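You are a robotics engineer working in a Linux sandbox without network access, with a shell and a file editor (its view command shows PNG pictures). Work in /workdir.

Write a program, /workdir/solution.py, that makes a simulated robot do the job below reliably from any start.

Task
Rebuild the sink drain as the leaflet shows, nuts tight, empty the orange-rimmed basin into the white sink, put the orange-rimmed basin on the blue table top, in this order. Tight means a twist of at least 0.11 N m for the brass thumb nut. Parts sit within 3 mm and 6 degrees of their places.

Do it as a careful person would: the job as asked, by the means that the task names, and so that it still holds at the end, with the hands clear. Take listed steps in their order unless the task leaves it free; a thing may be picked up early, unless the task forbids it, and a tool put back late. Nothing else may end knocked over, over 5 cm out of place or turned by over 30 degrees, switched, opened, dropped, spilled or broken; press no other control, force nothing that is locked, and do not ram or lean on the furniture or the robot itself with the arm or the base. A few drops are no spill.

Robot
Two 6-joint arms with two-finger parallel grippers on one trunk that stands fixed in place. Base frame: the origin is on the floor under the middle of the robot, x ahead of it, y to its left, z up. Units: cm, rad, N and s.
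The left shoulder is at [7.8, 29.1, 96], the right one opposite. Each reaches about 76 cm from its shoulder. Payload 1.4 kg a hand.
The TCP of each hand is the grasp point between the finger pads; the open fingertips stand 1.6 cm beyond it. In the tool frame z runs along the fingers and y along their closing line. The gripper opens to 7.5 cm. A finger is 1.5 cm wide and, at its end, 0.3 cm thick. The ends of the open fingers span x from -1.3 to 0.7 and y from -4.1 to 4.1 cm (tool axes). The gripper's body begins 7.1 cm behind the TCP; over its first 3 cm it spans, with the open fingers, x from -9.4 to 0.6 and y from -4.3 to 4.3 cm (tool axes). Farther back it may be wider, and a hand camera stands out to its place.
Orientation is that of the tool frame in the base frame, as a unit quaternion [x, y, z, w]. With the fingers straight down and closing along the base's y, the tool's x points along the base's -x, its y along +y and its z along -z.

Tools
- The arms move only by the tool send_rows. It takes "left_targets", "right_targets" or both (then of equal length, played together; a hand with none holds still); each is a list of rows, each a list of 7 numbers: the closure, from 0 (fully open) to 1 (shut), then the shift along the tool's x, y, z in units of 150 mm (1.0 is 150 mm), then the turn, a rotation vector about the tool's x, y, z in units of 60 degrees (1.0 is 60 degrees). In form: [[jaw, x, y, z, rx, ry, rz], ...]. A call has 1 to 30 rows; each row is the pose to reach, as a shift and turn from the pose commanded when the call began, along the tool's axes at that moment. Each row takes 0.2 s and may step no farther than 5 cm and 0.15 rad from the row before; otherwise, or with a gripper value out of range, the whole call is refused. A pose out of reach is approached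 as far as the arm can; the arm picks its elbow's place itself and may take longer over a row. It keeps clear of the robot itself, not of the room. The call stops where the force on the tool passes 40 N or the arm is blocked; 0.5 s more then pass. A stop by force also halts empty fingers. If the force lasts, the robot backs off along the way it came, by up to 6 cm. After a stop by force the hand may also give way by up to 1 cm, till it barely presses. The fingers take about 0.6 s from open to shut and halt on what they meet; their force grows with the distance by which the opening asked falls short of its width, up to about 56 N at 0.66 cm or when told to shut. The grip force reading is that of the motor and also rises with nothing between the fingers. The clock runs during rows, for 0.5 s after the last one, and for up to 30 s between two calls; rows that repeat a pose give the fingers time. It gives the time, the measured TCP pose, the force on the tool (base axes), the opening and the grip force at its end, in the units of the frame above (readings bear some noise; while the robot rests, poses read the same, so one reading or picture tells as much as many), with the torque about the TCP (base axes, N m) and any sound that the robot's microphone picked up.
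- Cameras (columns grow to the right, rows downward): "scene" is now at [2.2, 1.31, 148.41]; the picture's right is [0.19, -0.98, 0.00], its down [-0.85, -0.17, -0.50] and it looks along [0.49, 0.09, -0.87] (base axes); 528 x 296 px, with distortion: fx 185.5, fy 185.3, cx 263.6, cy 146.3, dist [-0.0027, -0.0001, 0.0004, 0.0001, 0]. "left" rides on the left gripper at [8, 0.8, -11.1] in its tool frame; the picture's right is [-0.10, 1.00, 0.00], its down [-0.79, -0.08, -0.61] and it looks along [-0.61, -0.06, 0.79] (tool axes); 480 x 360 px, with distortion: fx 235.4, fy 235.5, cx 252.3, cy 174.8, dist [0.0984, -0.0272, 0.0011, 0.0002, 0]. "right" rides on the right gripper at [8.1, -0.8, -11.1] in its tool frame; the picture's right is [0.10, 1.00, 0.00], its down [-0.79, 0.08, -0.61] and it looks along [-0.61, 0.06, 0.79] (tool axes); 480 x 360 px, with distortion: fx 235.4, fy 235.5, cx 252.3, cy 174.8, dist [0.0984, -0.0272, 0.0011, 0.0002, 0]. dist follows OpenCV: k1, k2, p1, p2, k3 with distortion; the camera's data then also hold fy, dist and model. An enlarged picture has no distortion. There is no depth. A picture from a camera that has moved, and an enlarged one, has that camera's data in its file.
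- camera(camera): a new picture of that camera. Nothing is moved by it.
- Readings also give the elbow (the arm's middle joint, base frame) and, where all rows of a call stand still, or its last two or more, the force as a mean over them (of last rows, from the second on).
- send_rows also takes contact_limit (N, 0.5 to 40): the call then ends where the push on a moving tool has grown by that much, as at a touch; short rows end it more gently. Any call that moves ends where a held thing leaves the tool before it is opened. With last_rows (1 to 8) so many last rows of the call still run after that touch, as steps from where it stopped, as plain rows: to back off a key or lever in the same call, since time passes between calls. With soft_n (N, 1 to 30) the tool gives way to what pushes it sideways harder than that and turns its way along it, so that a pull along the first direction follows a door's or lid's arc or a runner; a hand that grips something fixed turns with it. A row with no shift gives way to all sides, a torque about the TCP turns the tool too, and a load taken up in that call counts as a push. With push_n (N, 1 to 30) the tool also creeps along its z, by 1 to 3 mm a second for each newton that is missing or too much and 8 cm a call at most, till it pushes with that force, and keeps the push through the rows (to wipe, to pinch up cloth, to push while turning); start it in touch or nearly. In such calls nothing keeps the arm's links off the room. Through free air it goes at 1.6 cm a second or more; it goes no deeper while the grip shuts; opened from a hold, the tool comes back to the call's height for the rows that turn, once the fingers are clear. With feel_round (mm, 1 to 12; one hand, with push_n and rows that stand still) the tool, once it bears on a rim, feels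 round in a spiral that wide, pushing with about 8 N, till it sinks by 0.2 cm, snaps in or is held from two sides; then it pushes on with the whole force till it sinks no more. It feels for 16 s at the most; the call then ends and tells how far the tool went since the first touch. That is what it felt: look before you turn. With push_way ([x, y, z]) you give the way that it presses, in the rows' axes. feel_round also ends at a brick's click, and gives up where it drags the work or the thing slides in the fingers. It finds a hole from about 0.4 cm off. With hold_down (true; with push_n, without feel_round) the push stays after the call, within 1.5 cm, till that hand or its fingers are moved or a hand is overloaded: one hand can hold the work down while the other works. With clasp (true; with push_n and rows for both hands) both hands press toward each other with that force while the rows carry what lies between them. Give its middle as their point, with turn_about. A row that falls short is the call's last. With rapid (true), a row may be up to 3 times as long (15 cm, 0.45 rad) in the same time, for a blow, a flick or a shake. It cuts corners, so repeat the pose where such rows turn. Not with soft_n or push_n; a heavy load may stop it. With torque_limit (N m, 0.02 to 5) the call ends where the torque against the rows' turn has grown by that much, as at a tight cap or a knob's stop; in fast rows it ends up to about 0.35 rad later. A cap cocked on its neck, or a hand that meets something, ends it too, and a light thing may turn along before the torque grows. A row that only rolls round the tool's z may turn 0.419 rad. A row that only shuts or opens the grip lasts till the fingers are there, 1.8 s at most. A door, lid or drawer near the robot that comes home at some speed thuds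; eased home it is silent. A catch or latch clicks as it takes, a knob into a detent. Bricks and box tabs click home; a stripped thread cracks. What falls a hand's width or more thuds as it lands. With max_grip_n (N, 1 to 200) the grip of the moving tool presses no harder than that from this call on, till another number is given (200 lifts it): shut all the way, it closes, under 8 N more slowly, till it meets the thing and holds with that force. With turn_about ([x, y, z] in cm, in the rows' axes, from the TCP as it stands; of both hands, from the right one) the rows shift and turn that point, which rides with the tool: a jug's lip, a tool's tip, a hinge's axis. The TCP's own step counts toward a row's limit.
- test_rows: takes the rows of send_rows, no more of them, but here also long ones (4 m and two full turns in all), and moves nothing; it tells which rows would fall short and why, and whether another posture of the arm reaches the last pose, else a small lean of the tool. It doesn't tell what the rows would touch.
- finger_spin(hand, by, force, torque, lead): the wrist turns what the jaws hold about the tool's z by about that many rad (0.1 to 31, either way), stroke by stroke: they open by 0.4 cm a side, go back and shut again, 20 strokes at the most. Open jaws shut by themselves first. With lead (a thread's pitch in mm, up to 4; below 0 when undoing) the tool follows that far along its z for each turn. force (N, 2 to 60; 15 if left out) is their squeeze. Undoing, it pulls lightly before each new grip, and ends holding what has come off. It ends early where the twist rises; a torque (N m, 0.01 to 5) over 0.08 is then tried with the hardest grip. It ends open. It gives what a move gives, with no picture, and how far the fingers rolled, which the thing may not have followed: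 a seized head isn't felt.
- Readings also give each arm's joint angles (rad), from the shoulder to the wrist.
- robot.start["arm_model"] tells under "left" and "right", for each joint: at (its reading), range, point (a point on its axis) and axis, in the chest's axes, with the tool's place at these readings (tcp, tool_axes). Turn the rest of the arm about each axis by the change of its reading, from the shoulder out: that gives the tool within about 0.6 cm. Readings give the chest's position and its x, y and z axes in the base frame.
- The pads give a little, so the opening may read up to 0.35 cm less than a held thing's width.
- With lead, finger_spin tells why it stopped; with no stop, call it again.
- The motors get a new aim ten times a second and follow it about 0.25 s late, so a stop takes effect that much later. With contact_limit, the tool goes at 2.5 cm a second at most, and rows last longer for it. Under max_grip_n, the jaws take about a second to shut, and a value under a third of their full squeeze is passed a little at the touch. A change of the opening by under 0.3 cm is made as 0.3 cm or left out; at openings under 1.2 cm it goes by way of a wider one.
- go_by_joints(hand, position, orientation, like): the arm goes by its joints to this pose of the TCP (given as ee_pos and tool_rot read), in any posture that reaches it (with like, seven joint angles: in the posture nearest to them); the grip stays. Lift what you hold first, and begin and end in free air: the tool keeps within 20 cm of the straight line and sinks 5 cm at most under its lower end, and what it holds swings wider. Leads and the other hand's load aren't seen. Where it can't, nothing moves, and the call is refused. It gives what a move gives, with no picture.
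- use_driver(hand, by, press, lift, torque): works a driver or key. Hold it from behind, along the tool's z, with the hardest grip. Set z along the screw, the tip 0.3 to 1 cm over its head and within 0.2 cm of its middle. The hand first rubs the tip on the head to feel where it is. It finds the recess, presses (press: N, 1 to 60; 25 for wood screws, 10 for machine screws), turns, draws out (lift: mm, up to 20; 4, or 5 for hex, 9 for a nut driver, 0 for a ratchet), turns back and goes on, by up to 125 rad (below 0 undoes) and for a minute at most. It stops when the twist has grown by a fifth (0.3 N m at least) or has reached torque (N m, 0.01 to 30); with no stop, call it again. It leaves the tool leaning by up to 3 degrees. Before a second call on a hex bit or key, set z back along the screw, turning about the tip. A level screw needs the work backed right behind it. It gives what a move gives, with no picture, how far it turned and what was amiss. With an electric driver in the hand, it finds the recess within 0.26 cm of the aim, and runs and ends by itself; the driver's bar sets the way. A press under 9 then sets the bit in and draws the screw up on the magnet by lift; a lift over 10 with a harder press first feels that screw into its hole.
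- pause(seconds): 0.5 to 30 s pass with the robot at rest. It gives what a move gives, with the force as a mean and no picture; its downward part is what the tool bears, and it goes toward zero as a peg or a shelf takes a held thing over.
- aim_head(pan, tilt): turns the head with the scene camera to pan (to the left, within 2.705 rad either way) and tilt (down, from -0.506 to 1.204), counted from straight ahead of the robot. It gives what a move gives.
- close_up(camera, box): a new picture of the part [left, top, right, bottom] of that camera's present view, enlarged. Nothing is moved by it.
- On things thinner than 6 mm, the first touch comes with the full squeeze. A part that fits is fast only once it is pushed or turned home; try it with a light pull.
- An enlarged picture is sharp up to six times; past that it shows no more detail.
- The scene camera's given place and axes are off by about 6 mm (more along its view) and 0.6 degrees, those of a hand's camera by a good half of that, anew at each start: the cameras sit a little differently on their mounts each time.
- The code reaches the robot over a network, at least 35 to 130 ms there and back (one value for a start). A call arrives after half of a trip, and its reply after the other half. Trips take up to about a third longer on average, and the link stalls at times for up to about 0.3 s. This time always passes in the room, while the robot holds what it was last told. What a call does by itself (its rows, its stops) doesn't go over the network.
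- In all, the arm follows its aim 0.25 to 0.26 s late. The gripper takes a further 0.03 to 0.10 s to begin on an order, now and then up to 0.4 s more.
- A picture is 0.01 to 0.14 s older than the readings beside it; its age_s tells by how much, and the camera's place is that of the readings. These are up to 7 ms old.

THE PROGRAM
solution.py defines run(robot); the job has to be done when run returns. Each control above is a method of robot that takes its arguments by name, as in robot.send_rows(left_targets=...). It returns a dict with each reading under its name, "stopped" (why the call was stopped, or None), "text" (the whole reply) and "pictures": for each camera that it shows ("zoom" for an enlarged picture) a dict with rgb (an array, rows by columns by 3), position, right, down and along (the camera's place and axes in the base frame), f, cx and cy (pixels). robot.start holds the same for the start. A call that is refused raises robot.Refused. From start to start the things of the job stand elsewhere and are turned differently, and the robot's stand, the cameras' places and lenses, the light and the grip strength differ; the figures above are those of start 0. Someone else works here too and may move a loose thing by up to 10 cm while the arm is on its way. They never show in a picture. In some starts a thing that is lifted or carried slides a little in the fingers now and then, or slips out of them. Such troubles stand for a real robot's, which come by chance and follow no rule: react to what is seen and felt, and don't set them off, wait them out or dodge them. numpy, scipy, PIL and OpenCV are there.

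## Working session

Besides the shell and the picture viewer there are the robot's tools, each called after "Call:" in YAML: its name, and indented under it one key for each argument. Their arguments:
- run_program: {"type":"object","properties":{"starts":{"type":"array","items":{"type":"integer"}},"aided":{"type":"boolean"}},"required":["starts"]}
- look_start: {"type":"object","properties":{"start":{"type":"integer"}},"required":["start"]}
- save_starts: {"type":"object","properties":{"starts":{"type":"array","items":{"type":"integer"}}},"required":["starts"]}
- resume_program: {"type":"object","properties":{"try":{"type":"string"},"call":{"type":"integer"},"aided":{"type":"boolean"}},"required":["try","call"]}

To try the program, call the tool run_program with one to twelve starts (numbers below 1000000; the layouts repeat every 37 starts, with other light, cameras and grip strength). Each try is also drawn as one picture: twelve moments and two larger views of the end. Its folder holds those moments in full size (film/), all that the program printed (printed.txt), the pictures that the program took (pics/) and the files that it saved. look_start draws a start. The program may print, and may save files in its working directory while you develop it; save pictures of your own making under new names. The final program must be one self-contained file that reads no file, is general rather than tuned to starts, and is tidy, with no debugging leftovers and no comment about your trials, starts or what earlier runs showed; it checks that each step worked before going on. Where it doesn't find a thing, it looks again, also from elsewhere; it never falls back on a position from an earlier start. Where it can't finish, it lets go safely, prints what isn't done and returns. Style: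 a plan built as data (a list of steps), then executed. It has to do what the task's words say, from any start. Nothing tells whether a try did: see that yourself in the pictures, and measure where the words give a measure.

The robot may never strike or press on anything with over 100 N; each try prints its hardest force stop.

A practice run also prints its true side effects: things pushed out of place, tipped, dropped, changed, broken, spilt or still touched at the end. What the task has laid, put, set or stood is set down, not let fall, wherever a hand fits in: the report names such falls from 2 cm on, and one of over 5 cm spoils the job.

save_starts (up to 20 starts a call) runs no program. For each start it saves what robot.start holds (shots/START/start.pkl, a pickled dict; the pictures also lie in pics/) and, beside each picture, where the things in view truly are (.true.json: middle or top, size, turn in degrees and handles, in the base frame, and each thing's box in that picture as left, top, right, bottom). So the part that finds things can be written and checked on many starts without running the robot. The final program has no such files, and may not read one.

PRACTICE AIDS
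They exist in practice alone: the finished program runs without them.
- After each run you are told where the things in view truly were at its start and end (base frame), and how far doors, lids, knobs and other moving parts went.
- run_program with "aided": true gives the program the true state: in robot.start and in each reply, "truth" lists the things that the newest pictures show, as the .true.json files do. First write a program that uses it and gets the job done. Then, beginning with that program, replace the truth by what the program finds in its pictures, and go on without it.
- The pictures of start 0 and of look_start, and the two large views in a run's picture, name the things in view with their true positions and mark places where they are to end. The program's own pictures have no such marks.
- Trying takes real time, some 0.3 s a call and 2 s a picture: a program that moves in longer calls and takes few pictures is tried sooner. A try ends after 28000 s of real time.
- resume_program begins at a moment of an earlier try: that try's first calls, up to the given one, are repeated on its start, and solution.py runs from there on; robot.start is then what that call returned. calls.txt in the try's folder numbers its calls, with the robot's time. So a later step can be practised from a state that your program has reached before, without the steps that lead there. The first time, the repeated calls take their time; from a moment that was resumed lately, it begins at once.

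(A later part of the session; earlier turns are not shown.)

```bash
cd /workdir/dev && cat src/c_hand.py src/d_site.py
```

```text
# ------------------------------------------------------------------ an arm with its hand and camera

class Hand:
    """Moves one arm in true coordinates, and learns how these differ from its readings."""

    # joint zeros, shift of the whole arm, give under weight, camera's shift and turn
    SPREAD = np.r_[0.03, 0.03, 0.03, 0.06, 0.06, 0.08, [2.0] * 3, 0.002, 0.003, 0.01, 0.01, [0.4] * 3, [0.006] * 3]

    def __init__(self, link, name):
        self.link, self.name, self.side = link, name, SIDE[name]
        self.errors = np.zeros(len(self.SPREAD))
        self.mount = self.reading().inverse() @ View(link.first["pictures"][name]).read
        self.white = None
        self.sightings = []
        self.tip_in_camera = None
        self.closure = float(np.clip(1 - self.gap / FULL_GAP, 0, 1))
        self.load = self.held = None            # what it holds, and that thing's pose in the tool frame
        self.failed = []                        # poses at which the work on the present part went wrong
        self.command = self.aim = self.reading()
        self.goal = self.pose()
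        self.lag = np.zeros(3)                  # added to the commanded place, to make up for friction

    # ---- readings and the model

    def reading(self):
        last = self.link.last
        return Pose(last[self.name + "_ee_pos"], Rotation.from_quat(last[self.name + "_tool_rot"]).as_matrix())

    @property
    def gap(self):
        return float(self.link.last[self.name + "_finger_gap"])

    @property
    def grip_force(self):
        return float(self.link.last[self.name + "_grasp_force"])

    @property
    def force(self):
        return np.array(self.link.last[self.name + "_force"], float)

    def joints(self):
        return np.delete(np.array(self.link.last[self.name + "_joint angles"], float), 2)

    def joints_at(self, reading):
        """Joint angles for a pose near the present one, also where the elbow is nearly straight."""
        q = self.joints()
        for _ in range(4):
            points, axes, pose = chain(self.side, q)
            jacobian = np.vstack([np.cross(axes, pose.p - points).T, 20 * axes.T])
            miss = np.r_[reading.p - pose.p, 20 * turn_of(reading.R @ pose.R.T)]
            q = q + np.linalg.solve(jacobian.T @ jacobian + 0.01 * np.eye(6), jacobian.T @ miss)
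        return q

    def joint_errors(self, moments, errors):
        return errors[:6] + np.r_[0, errors[9:13] * moments[1:5], 0]

    def true_pose(self, q, errors=None, moments=None):
        errors = self.errors if errors is None else errors
        moments = weight_moments(self.side, q) if moments is None else moments
        return forward(self.side, q + self.joint_errors(moments, errors)).shifted(errors[6:9])

    def true_mount(self, errors=None):
        errors = self.errors if errors is None else errors
        return Pose(self.mount.p + errors[13:16], turn(errors[16:19]) @ self.mount.R)

    def pose(self):
        return self.true_pose(self.joints_at(self.reading()))

    def joints_for(self, pose):
        q = inverse(self.side, pose.shifted(-self.errors[6:9]))
        return None if q is None else q - self.joint_errors(weight_moments(self.side, q), self.errors)

    def room(self, pose):
        """Above 0 where the arm can take the pose; about 0.3 is ample."""
        q = self.joints_for(pose)
        room = joint_room(q)
        if room < -0.1 or pose.p[0] > 38:
            return room
        return min(room, (body_clearance(forward(self.side, q)) - 0.5) / 10)

    def bearing(self, point):
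        """The heading from the arm's root to a point."""
        return float(np.arctan2(point[1] - 30.0 * self.side, point[0] - 6.0))

    # ---- pictures and calibration

    def look(self, around=None, zoom=4.0):
        """A picture of the hand's camera; enlarged round some points, if given."""
        if around is None:
            view = View(self.link.picture(self.name), self.white)
        else:
            whole = View(self.link.first["pictures"][self.name])
            whole.camera = self.pose() @ self.true_mount()
            view = View(self.link.picture(self.name, whole.box_round(around, zoom)), self.white)
        view.joints = self.joints_at(view.read @ self.mount.inverse())
        view.solids = hand_solids(round(self.gap, 1))
        self.place(view)
        return view

    def place(self, view):
        view.tool = self.true_pose(view.joints)
        view.camera = view.tool @ self.true_mount()

    def find_tips(self):
        """Measure where the fingers' ends are for the camera, from two openings.  True if these agree."""
        seen = []
        for gap in (2.0, FULL_GAP):
            self.set_gap(gap, rows=3)
            view = self.look(self.pose()([[0.7, y, z] for y in (-4.8, 4.8) for z in (3.5, -1.0)]))
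            for which in (-1, 1):
                end = finger_corner(view, which, self.gap)
                if end is None:
                    return False
                seen.append((which, self.gap, (end - view.middle) / view.focal))

        def misses(x):
            ends = np.array([x[:3] + self.mount.R.T @ [0.7, which * (gap / 2 + x[3]), 0.0]
                             for which, gap, _ in seen])
            slant = np.array([[0, which * gap / 2 * x[4]] for which, gap, _ in seen])
            return np.r_[(ends[:, :2] + slant - ends[:, 2:] * [ray for *_, ray in seen]).ravel(), (x[3] - 0.3) * 0.1]

        found = least_squares(misses, np.r_[self.mount.inverse()(TIP), 0.3, 0.0])
        if np.abs(found.fun).max() > 0.04 or norm(self.mount(found.x[:3]) - TIP) > 1.6:
            return False
        self.tip_in_camera = found.x[:3]
        return True

    def note(self, view, drain, studs):
        """Keep a sighting of the drain, with the direction of its studs if they were seen."""
        unmodelled = np.diag([0.12, 0.12, 0.12, 0.006, 0.006]) ** 2
        covariance = np.linalg.inv(drain.weight / 4 + np.diag([1e-3, 1e-3, 1e-3, 1.0, 1.0])) + unmodelled
        whiten = np.diag([0.0] * 5 + [0.0 if studs is None else 100.0])
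        whiten[:5, :5] = np.linalg.inv(np.linalg.cholesky(covariance))
        seen = view.camera.inverse() @ drain.pose.with_yaw(0.0 if studs is None else studs - np.pi / 2)
        self.sightings.append((view.joints, weight_moments(self.side, view.joints), seen, whiten))

    def calibrate(self, drain):
        """Fit the arm's errors to all sightings so far."""
        home = inverse(self.side, Pose([35.0, 15.0 * self.side, 85.0], FINGERS_DOWN))
        home_moments, home_place = weight_moments(self.side, home), forward(self.side, home).p

        def misses(x):
            errors = x * self.SPREAD
            mount = self.true_mount(errors)
            out = [x, (self.true_pose(home, errors, home_moments).p - home_place) / [1.6, 1.6, 0.6]]
            if self.tip_in_camera is not None:
                out.append((mount(self.tip_in_camera) - TIP) / 0.01)
            for q, moments, seen, whiten in self.sightings:
                thing = self.true_pose(q, errors, moments) @ mount @ seen
                out.append(whiten @ np.r_[thing.p - drain, -thing.axis[1], thing.axis[0], thing.yaw])
            return np.concatenate(out)

        self.errors = least_squares(misses, self.errors / self.SPREAD, loss="soft_l1", f_scale=2.0,
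                                    max_nfev=15).x * self.SPREAD
        self.goal = self.pose()

    # ---- moving

    def send(self, readings, **options):
        """Send poses, given as they should read, to the arm.  True if none was cut short."""
        commands = [self.command]
        for self.aim in readings:
            commands += commands[-1].steps_to(self.aim.shifted(self.lag), 4.8, 0.145)
        for first in range(1, len(commands), 30):
            steps = [self.command.inverse() @ command for command in commands[first:first + 30]]
            rows = [[self.closure] + np.r_[step.p / 15, turn_of(step.R) * 3 / np.pi].tolist() for step in steps]
            reply = self.link.call("send_rows", **{self.name + "_targets": rows}, **options)
            if reply["stopped"] or "out of reach" in reply["text"]:
                self.command = self.aim = self.reading()
                self.goal, self.lag = self.pose(), np.zeros(3)
                return False
            self.command = commands[first + len(steps) - 1]
        return True

    def reading_for(self, pose):
        q = self.joints_for(pose)
        if q is None:
            raise Trouble("a pose is out of the %s arm's reach" % self.name)
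        return forward(self.side, q)

    def follow(self, poses, speed=12.0, rest=0, **options):
        """Go through true poses on straight lines, at speed cm/s."""
        readings = [self.aim]
        for pose in poses:
            readings += readings[-1].steps_to(self.reading_for(pose), 0.2 * speed, min(0.13, 0.015 * speed))
        self.goal = poses[-1]
        return self.send(readings[1:] + readings[-1:] * rest, **options)

    def move(self, pose, speed=12.0, rest=0, **options):
        return self.follow([pose], speed, rest, **options)

    def way_to(self, pose):
        """The poses that the hand passes when all joints turn evenly to a pose."""
        start, end = self.joints_at(self.aim), self.joints_for(pose)
        if joint_room(end) < -0.05:
            raise Trouble("a pose is out of the %s arm's reach" % self.name)
        count = int(max(np.abs(end - start).max() / 0.08, norm(pose.p - self.goal.p) / 2.5)) + 1
        return [self.true_pose(start + (end - start) * k / count) for k in range(1, count)] + [pose]

    def creep(self, pose, point=TIP, gain=(0.5, 0.5, 0.5)):
        """A short step to a pose; what a point of the hand then falls short goes into the next command."""
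        if not self.move(pose, 2.5):
            raise Trouble("the %s hand was stopped" % self.name)
        miss = pose(point) - self.pose()(point)
        self.lag += np.clip(miss, -0.6, 0.6) * gain
        return miss

    def ask_gap(self, gap):
        """Give the fingers a new opening with the next move."""
        self.closure = float(np.clip(1 - gap / FULL_GAP, 0, 1))

    def set_gap(self, gap, rows=2, **options):
        self.ask_gap(gap)
        return self.send([self.aim] * rows, **options)

    def holds(self):
        """Whether something keeps the fingers from the opening that was asked for."""
        return self.load is not None and abs(self.gap - FULL_GAP * (1 - self.closure)) > 0.17


class Link:
    """The robot, with its latest readings."""

    def __init__(self, robot):
        self.robot, self.first, self.last = robot, robot.start, robot.start

    def call(self, control, **arguments):
        try:
            reply = getattr(self.robot, control)(**arguments)
        except self.robot.Refused as refusal:
            raise Trouble("%s was refused: %s" % (control, refusal)) from None
        if "left_ee_pos" in reply:
            self.last = reply
        return reply

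    def picture(self, camera, box=None):
        if box is None:
            return self.call("camera", camera=camera)["pictures"][camera]
        return self.call("close_up", camera=camera, box=box)["pictures"]["zoom"]



# ------------------------------------------------------------------ the robot at the sink

class Site:
    """The robot, and what it has learnt about where things are."""

    def __init__(self, robot):
        self.link = Link(robot)
        self.hands = {name: Hand(self.link, name) for name in SIDE}
        self.drain = self.white = self.leaflet = self.overview = None
        self.loose = []                 # (kind, foot) of the parts that stand about
        self.fitted = []                # kinds of the parts that are in the drain
        self.basin_way = []             # the poses that the basin has passed since it was gripped
        self.water = USUAL_WATER        # the weight of what it holds, in N

    def other(self, hand):
        return self.hands["right" if hand.name == "left" else "left"]

    # ---- keeping clear

    def in_sink(self, points):
        """How far points lie inside the sink's walls."""
        return (SINK_INNER - np.abs(np.asarray(points)[..., :2] - self.drain[:2])).min(-1)

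    def before_leaflet(self, points):
        foot = np.full(len(points), self.drain[0] + SINK_OUTER[0] + 1.0)
        if self.leaflet is not None:
            line = np.polyval(self.leaflet, points[:, 1])
            foot = np.where(points[:, 1] > self.drain[1] + SINK_OUTER[1], line, np.maximum(line, foot))
        foot = np.where(points[:, 1] > self.drain[1], foot + 0.3 * (points[:, 2] - TABLE_Z), self.drain[0] + TABLE_BACK)
        return foot - points[:, 0]

    def off_furniture(self, points):
        """How far points keep from the sink's walls and rim, and from the leaflet."""
        inside = self.in_sink(points)
        walls = np.max([inside, SINK_INNER[0] - SINK_OUTER[0] - inside, points[:, 2] - RIM_Z], 0)
        return float(np.minimum(walls, self.before_leaflet(points)).min())

    def off_tap(self, points):
        off = points - self.drain - TAP
        off = np.c_[np.minimum(off[:, 0], 0), off[:, 1], off[:, 2] - np.clip(off[:, 2], 0, 6)]
        return float(np.linalg.norm(off, axis=1).min())

    def off_ground(self, points):
        return float((points[:, 2] - np.where(self.in_sink(points) > 0, FLOOR_Z, TABLE_Z)).min())

    def off_parts(self, points, but=None):
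        """How far points keep from the loose parts, but for the one at a given place."""
        return min((float(np.maximum(level_distance(points, foot) - PARTS[kind].radius,
                                     points[:, 2] - foot[2] - PARTS[kind].height).min())
                    for kind, foot in self.loose if but is None or level_distance(foot, but) > 1.0), default=9.0)

    def clearance(self, pose, gap, but=None):
        """How far the hand keeps from all that is known, the ground under its fingers aside."""
        body = pose(BODY_POINTS)
        points = np.vstack([pose(finger_points(gap)), body])
        return min(self.off_furniture(points), self.off_ground(body), self.off_parts(points, but))

    def wrist_clearance(self, hand, pose):
        """How far the wrist and the gripper's body keep from the tap and the leaflet, at a pose that the arm can take."""
        points = wrist_points(hand.side, hand.joints_for(pose)) + hand.errors[6:9]
        return min(self.off_tap(points) - 8.0, self.off_tap(pose(BODY_POINTS)) - 6.0, self.before_leaflet(points).min() - 3.5)

    def bore_clearance(self, pose, gap):
        """How far the fingers keep from the drain's steps, and from its studs."""
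        points = pose(finger_points(gap)) - self.drain
        steps = min(np.maximum(radius - level_distance(points, 0.0), points[:, 2] - z).min() for radius, z in BORE)
        studs = pose.inverse()(self.drain + STUDS + STUD_TOP * UP)
        return float(steps), min(float((studs @ s[:, :3].T + s[:, 3]).max(1).min()) for s in hand_solids(gap)) - 0.25

    def roof(self, points, margin):
        """The heights that points must keep on their way."""
        heights = np.where(self.in_sink(points) > 2.0, FLOOR_Z + 1.0, RIM_Z) + margin
        for kind, foot in self.loose:
            near = level_distance(points, foot) < PARTS[kind].radius + 2.5
            heights[near] = np.maximum(heights[near], foot[2] + PARTS[kind].height + 3.0)
        heights[points[:, 1] < self.drain[1] - SINK_INNER[1] - 1] = TABLE_Z + BASIN_HEIGHT + 3.0
        at_chest = (np.abs(points[:, :2]) < CHEST[:2] + 2.0).all(1)
        heights[at_chest] = np.maximum(heights[at_chest], CHEST[2] + 2.0)
        return heights

    # ---- getting about

    def raised(self, hand, pose, height):
        """The pose with the fingers' ends at a height at least, drawn in where the arm's reach or the tap asks for it."""
        pose = pose.shifted(UP * max(0.0, height - pose(TIP)[2]))
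        inward = -rot_z(hand.bearing(pose.p))[:, 0]
        ways = [(d, 0.0) for d in np.arange(0, 16, 0.25)] + [(d, a) for a in (0.1, 0.2, 0.3, 0.45) for d in (0, 3, 6)]
        choices = (pose.turned(turn(np.cross(UP, inward) * lean), pose(TIP)).shifted(d * inward) for d, lean in ways)
        return next((choice for choice in choices
                     if joint_room(hand.joints_for(choice)) > 0 and self.wrist_clearance(hand, choice) > 0), pose)

    def upright_way(self, hand, pose, heights):
        count = int(abs(heights[1] - heights[0]) / 2) + 2
        return [self.raised(hand, pose, z) for z in np.linspace(*heights, count)[1:]]

    def rise(self, hand, height, speed=8.0):
        if height > hand.goal(TIP)[2] + 0.05:
            hand.follow(self.upright_way(hand, hand.goal, (hand.goal(TIP)[2], height)), speed)

    def way_over(self, hand, pose):
        """Poses that lead to a pose over all that stands in between, no higher than they need."""
        shape, margin = HAND_POINTS, 5.0
        if hand.load is not None:
            part = PARTS[hand.load]
            shape, margin = np.vstack([shape, hand.held(drum(0.0, part.radius, part.height))]), 3.0
        poses = [hand.goal] + hand.way_to(pose)
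        if len(poses) < 6 and level_distance(pose(TIP), hand.goal(TIP)) < 3:
            return poses[1:]
        needs = [p(TIP)[2] + (self.roof(p(shape), margin) - p(shape)[:, 2]).max() for p in poses]
        heights = [max(needs[max(0, k - 1):k + 2] + [p(TIP)[2]]) for k, p in enumerate(poses)]
        return (self.upright_way(hand, poses[0], (poses[0](TIP)[2], heights[0]))
                + [self.raised(hand, p, z) for p, z in zip(poses[1:], heights[1:])]
                + self.upright_way(hand, pose, (heights[-1], pose(TIP)[2])))

    def travel(self, hand, pose, speed=14.0, alone=True):
        if alone:
            self.park(self.other(hand))
        hand.lag = np.zeros(3)
        for _ in range(3):
            arrived = hand.follow(self.way_over(hand, pose), speed)
            if hand.load is not None and not hand.holds():
                raise Trouble("the %s slipped out of the fingers" % hand.load)
            if arrived:
                return
            speed = 9.0
        raise Trouble("the %s arm did not get where it should" % hand.name)

    def park(self, hand):
        """Swing an arm aside, out of the head's view and the other arm's way."""
        heading = 1.15 * hand.side
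        pose = Pose(arm_root(hand.side) + 24 * rot_z(heading)[:, 0] + 2 * UP, hand_axes(heading, 0.0))
        if norm(hand.goal.p - pose.p) < 3:
            return
        if self.drain is None:
            hand.follow(hand.way_to(pose), 20.0)
        else:
            self.travel(hand, pose, 20.0, alone=False)

    def view_pose(self, hand, point, heading, elevation, distance, above=0.25):
        """The hand's pose from which its camera sees a point, an angle above the picture's middle."""
        sight = rot_z(heading) @ [np.cos(elevation), 0, -np.sin(elevation)]
        R = hand_axes(heading, np.pi / 2 - elevation + above - np.arccos(hand.mount.axis[2]))
        return Pose(point - distance * sight - R @ hand.mount.p, R)

    def go_to_see(self, hand, point, turned, elevation, distance):
        """Point the hand's camera at a point, as nearly in the given way as the arm can.  True if it can."""
        choices = (self.view_pose(hand, point, hand.bearing(point) + turned * share, elevation - lower, distance + farther)
                   for share in (1, 0.75, 0.5, 0.25, 0) for lower in (0, 0.1, 0.2, -0.2, -0.4) for farther in (0, 3, 6))
        return self.go_to_first(hand, choices)

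    def go_to_first(self, hand, poses):
        """Bring the hand to rest at the first of the poses that it can freely take.  True if there is one."""
        pose = next((p for p in poses if hand.room(p) > 0.08 and self.clearance(p, FULL_GAP) > 2.0
                     and self.wrist_clearance(hand, p) > 0.5), None)
        if pose is not None:
            self.travel(hand, pose)
            hand.move(pose, rest=2)
        return pose is not None

    def go_above(self, point):
        """Bring a hand's camera as steeply over a point as the arms allow.  Gives that hand."""
        for elevations in ((1.4, 1.3), (1.25, 1.2, 1.15, 1.1)):
            for hand in sorted(self.hands.values(), key=lambda hand: norm(hand.goal.p - point)):
                if self.go_to_first(hand, (self.view_pose(hand, point, hand.bearing(point) + turned, elevation, 23.0, 0.42)
                                           for elevation in elevations for turned in (0, 0.5, -0.5, 1, -1, 1.4, -1.4))):
                    return hand
        raise Trouble("no hand can look down into the drain")

    # ---- looking about

    def enlarged(self, points):
        """A picture of the head's camera, enlarged round some points."""
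        if self.overview is None:
            self.overview = View(self.link.picture("scene"))
        return View(self.link.picture("scene", self.overview.box_round(points)), self.white)

    def head_view(self, xs, ys, zs):
        """An enlarged picture of a box, with both arms out of the way."""
        for hand in self.hands.values():
            self.park(hand)
        return self.enlarged([[x, y, z] for x in xs for y in ys for z in zs])

    def parts_in(self, view):
        """The loose parts that a picture shows on the table and on the sink's floor, as (kind, foot)."""
        found = []
        table = grid(self.drain[:2] - (TABLE_FRONT + 1, SINK_OUTER[1] + 6), self.drain[:2] + (30, TABLE_SIDE), TABLE_Z, 0.25)
        floor = grid(self.drain[:2] - SINK_INNER - 4, self.drain[:2] + SINK_INNER + 4, FLOOR_Z, 0.25)
        through = floor + (view.camera.p - floor) * (RIM_Z - FLOOR_Z) / (view.camera.p[2] - FLOOR_Z)
        zones = [(table, (self.in_sink(table) < 0.3) & (self.before_leaflet(table.reshape(-1, 3)) > 0).reshape(table.shape[:2])),
                 (floor, (self.in_sink(floor) > 0) & (self.in_sink(through) > 0) & (level_distance(floor, self.drain) > 7.0))]
        for kind in ("grate", "sieve", "funnel", "cup", "ring", "ball", "nut"):
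            scores = [patch_scores(view, kind, places) * allowed for places, allowed in zones]
            for _ in range((2 if kind == "nut" else 1) - self.fitted.count(kind)):
                for other, foot in found:
                    for (places, _), score in zip(zones, scores):
                        score[level_distance(places, foot) < PARTS[other].radius + 0.9] = 0
                foot, score = max((best_patch(places, score) for (places, _), score in zip(zones, scores)),
                                  key=lambda patch: patch[1])
                if score > 0.5:
                    found.append((kind, foot))
        return found

    def survey(self):
        """See where the loose parts are now."""
        view = self.head_view(self.drain[0] + np.array([-25, 27]), self.drain[1] + np.array([-18, 65]), [TABLE_Z])
        if self.leaflet is None:
            self.leaflet = find_leaflet(view, self.drain)
        self.loose = self.parts_in(view)

    def misses(self, kind):
        """Whether a part of this kind is neither fitted nor known to stand about."""
        return [other for other, _ in self.loose].count(kind) + self.fitted.count(kind) < (2 if kind == "nut" else 1)

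    def search(self, kind):
        """Look for a part with the left hand's camera, where the head's may not see it."""
        hand = self.hands["left"]
        for x, y, z in ((-16, 26, TABLE_Z), (-14, 48, TABLE_Z), (8, 44, TABLE_Z), (8, 24, TABLE_Z), (-8, 0, FLOOR_Z)):
            if self.go_to_see(hand, np.r_[self.drain[:2] + (x, y), z], 0.6 * np.sign(x), 1.15, 30.0):
                seen = [(other, foot) for other, foot in self.parts_in(hand.look()) if other == kind]
                if seen:
                    self.loose += seen
                    return


def find_drain(site):
    for pan, tilt in ((0.15, 1.0), (-0.2, 0.9), (0.5, 0.9)):
        site.link.call("aim_head", pan=pan, tilt=tilt)
        site.overview = None
        view = site.head_view((22, 68), (-28, 24), [FLOOR_Z])
        found = find_flange(view, (45.0, -2.0), 22.0)
        if found is not None:
            view.balance(found[1])
            flange = fit(view, "drain", Pose(found[0]), (0.6, 0.6, 0.02), 0.01)
            if flange.good():
                site.drain, site.white = np.r_[flange.pose.p[:2], FLOOR_Z], found[1]
                return site.survey()
    raise Trouble("the drain was not found")


def calibrate(site, name):
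    """Look at the drain from several sides, and at the own fingers, to learn an arm's errors."""
    hand = site.hands[name]
    for way in ((0.0, 0.85, 28), (0.9, 0.95, 24), (-0.9, 0.95, 24), (0.0, 0.7, 19), (0.4, 0.7, 22), (-0.4, 0.8, 30)):
        if not site.go_to_see(hand, site.drain, *way):
            continue
        rough = not hand.sightings
        view = hand.look(site.drain + circle(13.0 if rough else 7.5))
        spot = find_flange(view, site.drain, 7.0 if rough else 4.0)
        if spot is None:
            continue
        if hand.white is None:
            hand.white = spot[1]
            view.balance(hand.white)
        flange = fit(view, "drain", fit(view, "drain", Pose(spot[0]), 0.9, 0.05).pose, 0.9, 0.05)
        if not flange.good(0.7, 0.5):
            continue
        if hand.tip_in_camera is None:
            hand.find_tips()
        hand.note(view, flange, find_studs(view, flange.pose))
        hand.calibrate(site.drain)
        if len(hand.sightings) >= 4 and hand.tip_in_camera is not None:
            return
    if len(hand.sightings) < 2 or hand.tip_in_camera is None:
        raise Trouble("the %s arm could not be calibrated" % name)
```

```bash
cd /workdir/dev && cat g12.py; cat src/g_plan.py; cat wrap.py; cat dbg.py; cat s4.py; cat build.sh
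```

```text
from th import *
import json,sys
R=Run('41.1'); site=site_at(R,'3')
for h in site.hands.values(): h.errors[:]=0; h.failed=[]
order=['cup','ball','ring','funnel','sieve','grate','nut']
ext=[]
for s in map(int,sys.argv[1:]):
    T=json.load(open('/workdir/shots/%d/pics/000_scene.true.json'%s))['things']
    top=[t for t in T if 'table' in t['name']][0]['top']; site.drain=np.array([top[0]-11,top[1],67.]); site.leaflet=None
    P=[(t['name'].split()[-1],np.r_[t['centre'][:2],74.],np.radians(t['yaw'])) for t in T if t['name'].split()[-1] in order]
    P.sort(key=lambda p:order.index(p[0])); out=[]; n=0
    for k,(kind,foot,yaw) in enumerate(P):
        site.loose=[(a,b) for a,b,_ in P[k:]]
        target=site.drain+(STUDS[n] if kind=='nut' else 0); n+=kind=='nut'
        place=Pose(foot,rot_z(yaw)); c=best_hand(site,kind,place,target); tag=''
        if c is None: c=best_hand(site,kind,place); tag='RELAY'
        if c is None: out.append('%s(%.0f,%.0f) NONE'%(kind,*foot[:2])); continue
        h,(cost,hd,lean)=c; pose=place.with_yaw(0)@grip_pose(kind,hd,lean)
        if cost>1 or tag: out.append('%s(%.0f,%.0f) %s%s c%.1f h%.1f l%.2f show%.1f'%(kind,*foot[:2],tag,h.name[0],cost,hd,lean,past_chest(pose(h.mount.p)+UP,foot)-PARTS[kind].radius))
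    print(s,site.drain[:2],len(P),' | '.join(out),flush=True)


# ------------------------------------------------------------------ the plan

def clear_hands(site):
    for hand in site.hands.values():
        site.park(hand)


PLAN = [
    ("find the drain", find_drain, ()),
    ("calibrate the right arm", calibrate, ("right",)),
    ("calibrate the left arm", calibrate, ("left",)),
    ("put in the trap cup", put_in, ("cup",)),
    ("put in the float ball", put_in, ("ball",)),
    ("roll the ball to the cup's middle", centre_ball, ()),
    ("put in the seal ring", put_in, ("ring",)),
    ("put in the dip funnel", put_in, ("funnel",)),
    ("put in the hair sieve", put_in, ("sieve",)),
    ("put on the grate", put_in, ("grate",)),
    ("put on the first nut", put_in, ("nut", 0)),
    ("tighten the first nut", tighten, (0,)),
    ("put on the second nut", put_in, ("nut", 1)),
    ("tighten the second nut", tighten, (1,)),
    ("empty the basin into the sink", empty_basin, ()),
    ("put the basin on the table top", put_basin_down, ()),
    ("take the hands away", clear_hands, ()),
]


def give_up(site):
    """Set down whatever is held, and take the hands away."""
    for hand in site.hands.values():
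        try:
            if hand.name == "right":
                set_basin_down(site)
            if hand.holds():
                set_aside(site, hand)
            hand.load = None
            site.park(hand)
        except Trouble as trouble:
            print("The %s hand is not clear: %s." % (hand.name, trouble))


def run(robot):
    site = Site(robot)
    for done, (_, step, arguments) in enumerate(PLAN):
        try:
            step(site, *arguments)
        except Trouble as trouble:
            give_up(site)
            print("Stopped, as %s.  Not done: %s." % (trouble, "; ".join(name for name, *_ in PLAN[done:])))
            return

# ---- logging wrappers
def short(x):
    if isinstance(x, Site): return ''
    if isinstance(x, Hand): return x.name[0].upper()
    if isinstance(x, View): return 'p%s' % x.index
    if isinstance(x, Pose): return 'P%s t%.2f' % (x.p, x.tilt)
    if isinstance(x, float): return '%.2f' % x
    if isinstance(x, (tuple, list)): return '(' + ' '.join(short(v) for v in x[:6]) + ')'
    if callable(x): return 'f'
    return str(x)
CUR = ['']
def tt():
    t = truth(None) if CALLS else {}
    return ' '.join('%s%s y%s t%s' % (n, np.array(t[n]['centre']), t[n]['yaw'], t[n]['tilt']) for n in t if n.rstrip('2') == CUR[0])
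def logged(name, before=False):
    f = globals()[name]
    def g(*a, **k):
        if before: say('>', name, *[short(x) for x in a])
        t = time.process_time(); r = f(*a, **k); t = time.process_time() - t
        say('<', name, *([] if before else [short(x) for x in a]), '=', short(r), '(%.1fs)' % t if t > 1 else '', tt())
        return r
    globals()[name] = g
for _n in 'roll_ball take lower_in let_go set_aside lower_to grip_basin set_basin_down'.split(): logged(_n, True)
for _n in 'best_hand sight_part sight_drain sight_in_drain best_stroke plan_pour basin_in find_basin find_studs find_holes'.split(): logged(_n)
def _tinit(self, *a):
    Exception.__init__(self, *a); say('TROUBLE', *a, tt())
Trouble.__init__ = _tinit
def method(cls, name, text):
    f = getattr(cls, name)
    def g(self, *a, **k):
        r = f(self, *a, **k); say(name, text(self, r, *a), tt()); return r
    setattr(cls, name, g)
def heldtxt(h): return '' if h.load is None else 'held %s ax%s' % ((h.pose() @ h.held).p, np.degrees((h.pose() @ h.held).axis[:2]).round(1))
method(Hand, 'creep', lambda h, r, *a: '%s tip %s miss %s F %s gap %.2f %s' % (h.name[0], h.pose()(TIP), r, h.force.round(0), h.gap, heldtxt(h)))
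_carry = carry
def carry(site, poses, *a):
    r = _carry(site, poses, *a); h = site.hands['right']; want = poses[-1] @ h.held.inverse()
    say('carry', r, 'n%d miss %s %.3f lag %.1f F %s gap %.2f w %.1f %s' % (len(poses), want.p - h.pose().p, norm(turn_of(want.R @ h.pose().R.T)), norm(h.command.p - h.reading().p), h.force.round(0), h.gap, site.water, heldtxt(h)), tt()); return r
method(Hand, 'set_gap', lambda h, r, *a: '%s %.2f -> %.2f %.0fN' % (h.name[0], a[0], h.gap, h.grip_force))
method(Hand, 'calibrate', lambda h, r, *a: '%s n%d %s %s' % (h.name[0], len(h.sightings), np.degrees(h.errors[:6]).round(1), h.errors[6:9]))
method(Hand, 'find_tips', lambda h, r, *a: '%s %s' % (r, h.tip_in_camera is not None and h.mount(h.tip_in_camera)))
_sbh = sight_basin_held
def sight_basin_held(hand):
    try: _sbh(hand)
    finally: f = FITS[-1]; say('sight_basin_held sup %.2f seen %.2f swing %s tilt %.1f' % (f['support'], f['seen'], np.degrees(turn_of(rim_grip().R @ hand.held.R)).round(1), np.degrees((hand.pose() @ hand.held).tilt)), tt())
method(Site, 'survey', lambda s, r, *a: ' '.join('%s%s' % (k, p[:2].round(1)) for k, p in s.loose))
_sh = sight_held
def sight_held(hand, view):
    old = hand.held; r = _sh(hand, view); say('sight_held', r, 'p%s moved %s' % (view.index, hand.held.p - old.p), heldtxt(hand), 'yaw %.1f' % np.degrees((hand.pose() @ hand.held).yaw), tt()); return r
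_follow = Hand.follow
def follow(self, poses, speed=12.0, rest=0, **o):
    r = _follow(self, poses, speed, rest, **o)
    if 'torque_limit' in o: say('stroke', r, 'heading %.2f gap %.2f grip %.0f T %s F %s z %.2f' % (heading_of(self.pose()), self.gap, self.grip_force, self.link.last[self.name + '_wrist_torque'], self.force.round(0), self.pose()(TIP)[2]), tt())
    return r
Hand.follow = follow
STEPS = None
BY_START = {}
EE = {0: (29.26, 16.11, 101.19), 1: (25.6, 47.2, 101.08), 2: (26.57, 45.55, 101.03), 3: (22.43, 49.99, 101.08), 4: (26.43, 46.28, 101.13), 5: (27.91, 43.58, 100.97), 6: (29.14, 16.3, 101.2), 7: (29.29, 16.16, 101.21), 8: (30.39, 13.89, 101.24), 9: (26.51, 6.74, 101.23), 10: (19.71, 52.44, 101.11), 11: (25.96, 46.25, 100.84), 12: (22.08, 49.94, 101.27), 13: (32.97, 31.69, 101.21), 14: (32.52, 22.45, 101.18), 15: (26.34, 45.67, 100.9), 16: (27.18, 44.62, 101.02), 17: (29.65, 15.38, 101.21), 18: (31.72, 23.6, 101.22), 19: (25.73, 9.0, 101.22)}
STATE_NAME = None
def run(robot):
    try:
        site = Site(robot) if STATE is None else resumed(robot)
        steps = BY_START.get(min(EE, key=lambda k: norm(np.array(EE[k]) - robot.start['left_ee_pos'])), STEPS) if STATE is None else STEPS
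        if isinstance(steps, tuple): steps, opts = steps; globals().update(opts)
        first = 0 if STATE is None else int(STATE_NAME)
        for k, (name, step, arguments) in enumerate(PLAN):
            if k < first or steps is not None and k not in steps: continue
            checkpoint(str(k), site); say('=====', name)
            CUR[0] = arguments[0] if step is put_in else 'ball' if step is centre_ball else 'nut' if step is tighten else 'basin' if 'basin' in name else ''
            try: step(site, *arguments)
            except Trouble as trouble:
                say('FAILED', name, trouble, loud=True); dump(); give_up(site); return
            dump()
        say('DONE', loud=True)
    except Exception:
        say(traceback.format_exc()[-900:], loud=True)
    finally: dump()

# ================= development wrapper (not part of the final program)
import pickle, time, traceback, copy
np.set_printoptions(precision=2, suppress=True, linewidth=220)
CALLS, FITS, NPIC, CHECK = [], [], [3], {}
_call = Link.call
def call(self, control, **a):
    r = _call(self, control, **a)
    for p in r.get('pictures', {}).values():
        p['index'] = NPIC[0]; NPIC[0] += 1
    extra = [l for l in r['text'].split('\n') if not l.startswith(('left_', 'right_', 'chest', 'head', 'clock')) and 'joints allow' not in l and not (l.startswith('stops so far') and ';' not in l)] if 'left_ee_pos' in r else []
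    CALLS.append((control, a, {k: v for k, v in r.items() if k not in ('pictures',)}))
    if extra: say('  >>', control, '; '.join(extra)[:260])
    return r
Link.call = call
def clock(): return next((c[2]['clock'] for c in CALLS[::-1] if 'clock' in c[2]), 0)
LINES = []
def say(*a, loud=False):
    line = '[%d %.0fs p%d] ' % (len(CALLS), clock(), NPIC[0] - 1) + ' '.join(str(x) if not isinstance(x, float) else '%.2f' % x for x in a)
    LINES.append(line)
    if loud or LOUD: print(line)
LOUD = False
_vinit = View.__init__
def vinit(self, picture, white=None):
    _vinit(self, picture, white); self.index = picture.get('index')
View.__init__ = vinit
_bal = View.balance
def bal(self, white): _bal(self, white); self.white = white
View.balance = bal
def pack(x):
    if isinstance(x, Pose): return ('Pose', x.p, x.R)
    return x
def meta(view): return {k: pack(v) for k, v in view.__dict__.items() if k not in ('raw', 'image')}
_fit = fit
def fit(view, kind, guess, spread, tilt=0.02, mask=None, pivot=None, rims=None):
    f = _fit(view, kind, guess, spread, tilt, mask, pivot)
    FITS.append(dict(view=meta(view), kind=kind, guess=pack(guess), spread=spread, tilt=tilt, rims=rims and [tuple(r.__dict__.values()) for r in rims], pose=pack(f.pose), support=f.support, seen=f.seen, error=f.error, call=len(CALLS)))
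    LINES.append('      fit#%d p%s %s at %s d %s tilt %s sup %.2f seen %.2f err %.2f' % (len(FITS) - 1, view.index, kind, f.pose.p, f.pose.p - guess.p, np.degrees(f.pose.axis[:2]).round(1), f.support, f.seen, f.error))
    return f
def truth(link):
    T = {}
    for t in CALLS[-1][2].get('truth', []) if CALLS else link.first.get('truth', []):
        n = t['name'].split()[-1]
        T[n + '2' if n in T else n] = t
    return T
def tr(link, n):
    t = truth(link).get(n)
    return None if t is None else (t['centre'], t['yaw'], t['tilt'])
def dump():
    pickle.dump(dict(calls=CALLS, fits=FITS, check=CHECK, npic=NPIC[0]), open('log.pkl', 'wb'))
    open('lines.txt', 'w').write('\n'.join(LINES) + '\n')
import base64, zlib
def freeze(x, memo):
    if isinstance(x, Link): return ('@link',)
    if type(x).__module__ == Pose.__module__ and not isinstance(x, type):
        if id(x) in memo: return ('@ref', id(x))
        memo[id(x)] = x
        return ('@obj', id(x), type(x).__name__, {k: freeze(v, memo) for k, v in x.__dict__.items()})
    if isinstance(x, dict): return {k: freeze(v, memo) for k, v in x.items()}
    if isinstance(x, list): return [freeze(v, memo) for v in x]
    if isinstance(x, tuple): return ('@tuple', [freeze(v, memo) for v in x])
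    return x
def thaw(x, link, memo):
    if isinstance(x, tuple):
        if x[0] == '@link': return link
        if x[0] == '@ref': return memo[x[1]]
        if x[0] == '@tuple': return tuple(thaw(v, link, memo) for v in x[1])
        o = memo[x[1]] = object.__new__(globals()[x[2]]); o.__dict__.update({k: thaw(v, link, memo) for k, v in x[3].items()}); return o
    if isinstance(x, dict): return {k: thaw(v, link, memo) for k, v in x.items()}
    if isinstance(x, list): return [thaw(v, link, memo) for v in x]
    return x
BASE = [0]
def checkpoint(name, site):
    CHECK[name] = dict(call=BASE[0] + len(CALLS), site=freeze(site, {}), last={k: v for k, v in site.link.last.items() if k not in ('pictures', 'text')},
                       first={'pictures': {c: dict(p, rgb=np.zeros(p['rgb'].shape, np.uint8)) for c, p in site.link.first['pictures'].items()}})
    say('CHECK', name, 'call', BASE[0] + len(CALLS))
STATE = None
def resumed(robot):
    c = pickle.loads(zlib.decompress(base64.b64decode(STATE))); link = Link(robot); link.first = dict(c['first'], truth=robot.start.get('truth', []))
    link.last = robot.start if 'left_ee_pos' in robot.start else c['last']; BASE[0] = c['call']
    return thaw(c['site'], link, {})
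_clear = clear_hands
def clear_hands(site):
    _clear(site); site.enlarged(drum(site.drain, 25.0, 10.0))
PLAN[-1] = (PLAN[-1][0], clear_hands, ())
#!/bin/bash
# build.sh [extra files]: src/*.py + extras -> solution.py ; src only -> dev/prog.py (importable)
cd /workdir/dev; cat src/*.py > prog.py; cat prog.py "$@" > /workdir/solution.py; python3 -m py_compile /workdir/solution.py
```

```bash
cd /workdir/dev && time python3 g12.py 9 11 18 19 14 15 16 17 2>&1 | tail -12; cat th.py; cat fake.py; ls /workdir/runs | tail -20
```

```text
9 [ 36.9 -10. ] 8 cup(21,33) l c19.2 h-0.4 l-0.05 show-3.2 | ball(20,12) r c2.0 h2.8 l0.70 show7.9
11 [ 41.9 -10. ] 8 ball(21,16) r c3.2 h2.8 l0.60 show7.9 | nut(23,32) l c2.4 h0.9 l-0.25 show8.1
18 [41.9  5. ] 8 nut(21,38) l c2.3 h0.5 l-0.25 show3.4
19 [ 41.9 -10. ] 8 cup(24,35) l c1.0 h1.7 l0.35 show6.8 | ring(24,14) r c1.4 h2.8 l0.60 show6.1 | nut(21,8) r c3.4 h2.6 l0.70 show8.1
14 [46.9  0. ] 8 
15 [41.9 -5. ] 8 nut(42,14) l c1.1 h-1.6 l0.30 show8.1
16 [ 51.9 -10. ] 7 cup(46,28) l c1.4 h-0.1 l0.60 show6.8 | nut(32,8) r c1.1 h1.6 l0.35 show8.1
17 [46.9 -5. ] 8 ball(26,4) r c1.2 h1.6 l0.35 show7.9 | nut(37,14) r c1.1 h1.6 l0.30 show8.1
from ana import *
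import prog
def thaw(x, link, memo):
    if isinstance(x, tuple):
        if x[0] == '@link': return link
        if x[0] == '@ref': return memo[x[1]]
        if x[0] == '@tuple': return tuple(thaw(v, link, memo) for v in x[1])
        o = memo[x[1]] = object.__new__(getattr(prog,x[2])); o.__dict__.update({k: thaw(v, link, memo) for k, v in x[3].items()}); return o
    if isinstance(x, dict): return {k: thaw(v, link, memo) for k, v in x.items()}
    if isinstance(x, list): return [thaw(v, link, memo) for v in x]
    return x
class L:
    def picture(s,*a): return s.pic
def site_at(R,name):
    c=R.check[name]; l=L(); l.first=c['first']; l.last=c['last']; return thaw(c['site'],l,{})
def truth_at(R,i):
    return {t['name'].split()[-1]:t for t in R.calls[i][2].get('truth',[])}
from th import *
class Fake:
    """ideal kinematic link: records the joint path"""
    def __init__(s,site):
        s.site=site; s.first=site.link.first; s.last=dict(site.link.last); s.path=[]
        site.link=s
        for h in site.hands.values(): h.link=s
    def call(s,ctl,**a):
        for n,h in s.site.hands.items():
            rows=a.get(n+'_targets')
            if not rows: continue
            prev=h.command
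            for r in rows:
                P=h.command@Pose(np.array(r[1:4])*15,turn(np.array(r[4:])*np.pi/3))
                for p in prev.steps_to(P,1.0,0.05):
                    q=inverse(h.side,p)
                    if q is not None: s.path.append((n,q,h.load))
                prev=P
            s.last[n+'_ee_pos']=P.p; s.last[n+'_tool_rot']=Rotation.from_matrix(P.R).as_quat()
            if q is not None: s.last[n+'_joint angles']=np.insert(q,2,0)
            s.last[n+'_finger_gap']=FULL_GAP*(1-rows[-1][0])
        s.last.update(stopped=None,text=''); return s.last
    def worst(s):
        site=s.site; w=[99,99,99]
        for n,q,load in s.path:
            h=site.hands[n]; pts=wrist_points(h.side,q)+h.errors[6:9]; T=h.true_pose(q)
            w=np.minimum(w,[site.off_tap(pts),site.before_leaflet(pts).min(),site.off_tap(T(HAND_POINTS))])
        s.path=[]; return w
041_start5
041_start7
041_start8
042_start1
043_start1
043_start11
043_start12
043_start2
043_start3
043_start6
043_start8
043_start9
044_start14
044_start15
044_start17
044_start18
044_start19
044_start3
044_start4
044_start8
real	0m34.795s
user	0m34.844s
sys	0m0.093s
```

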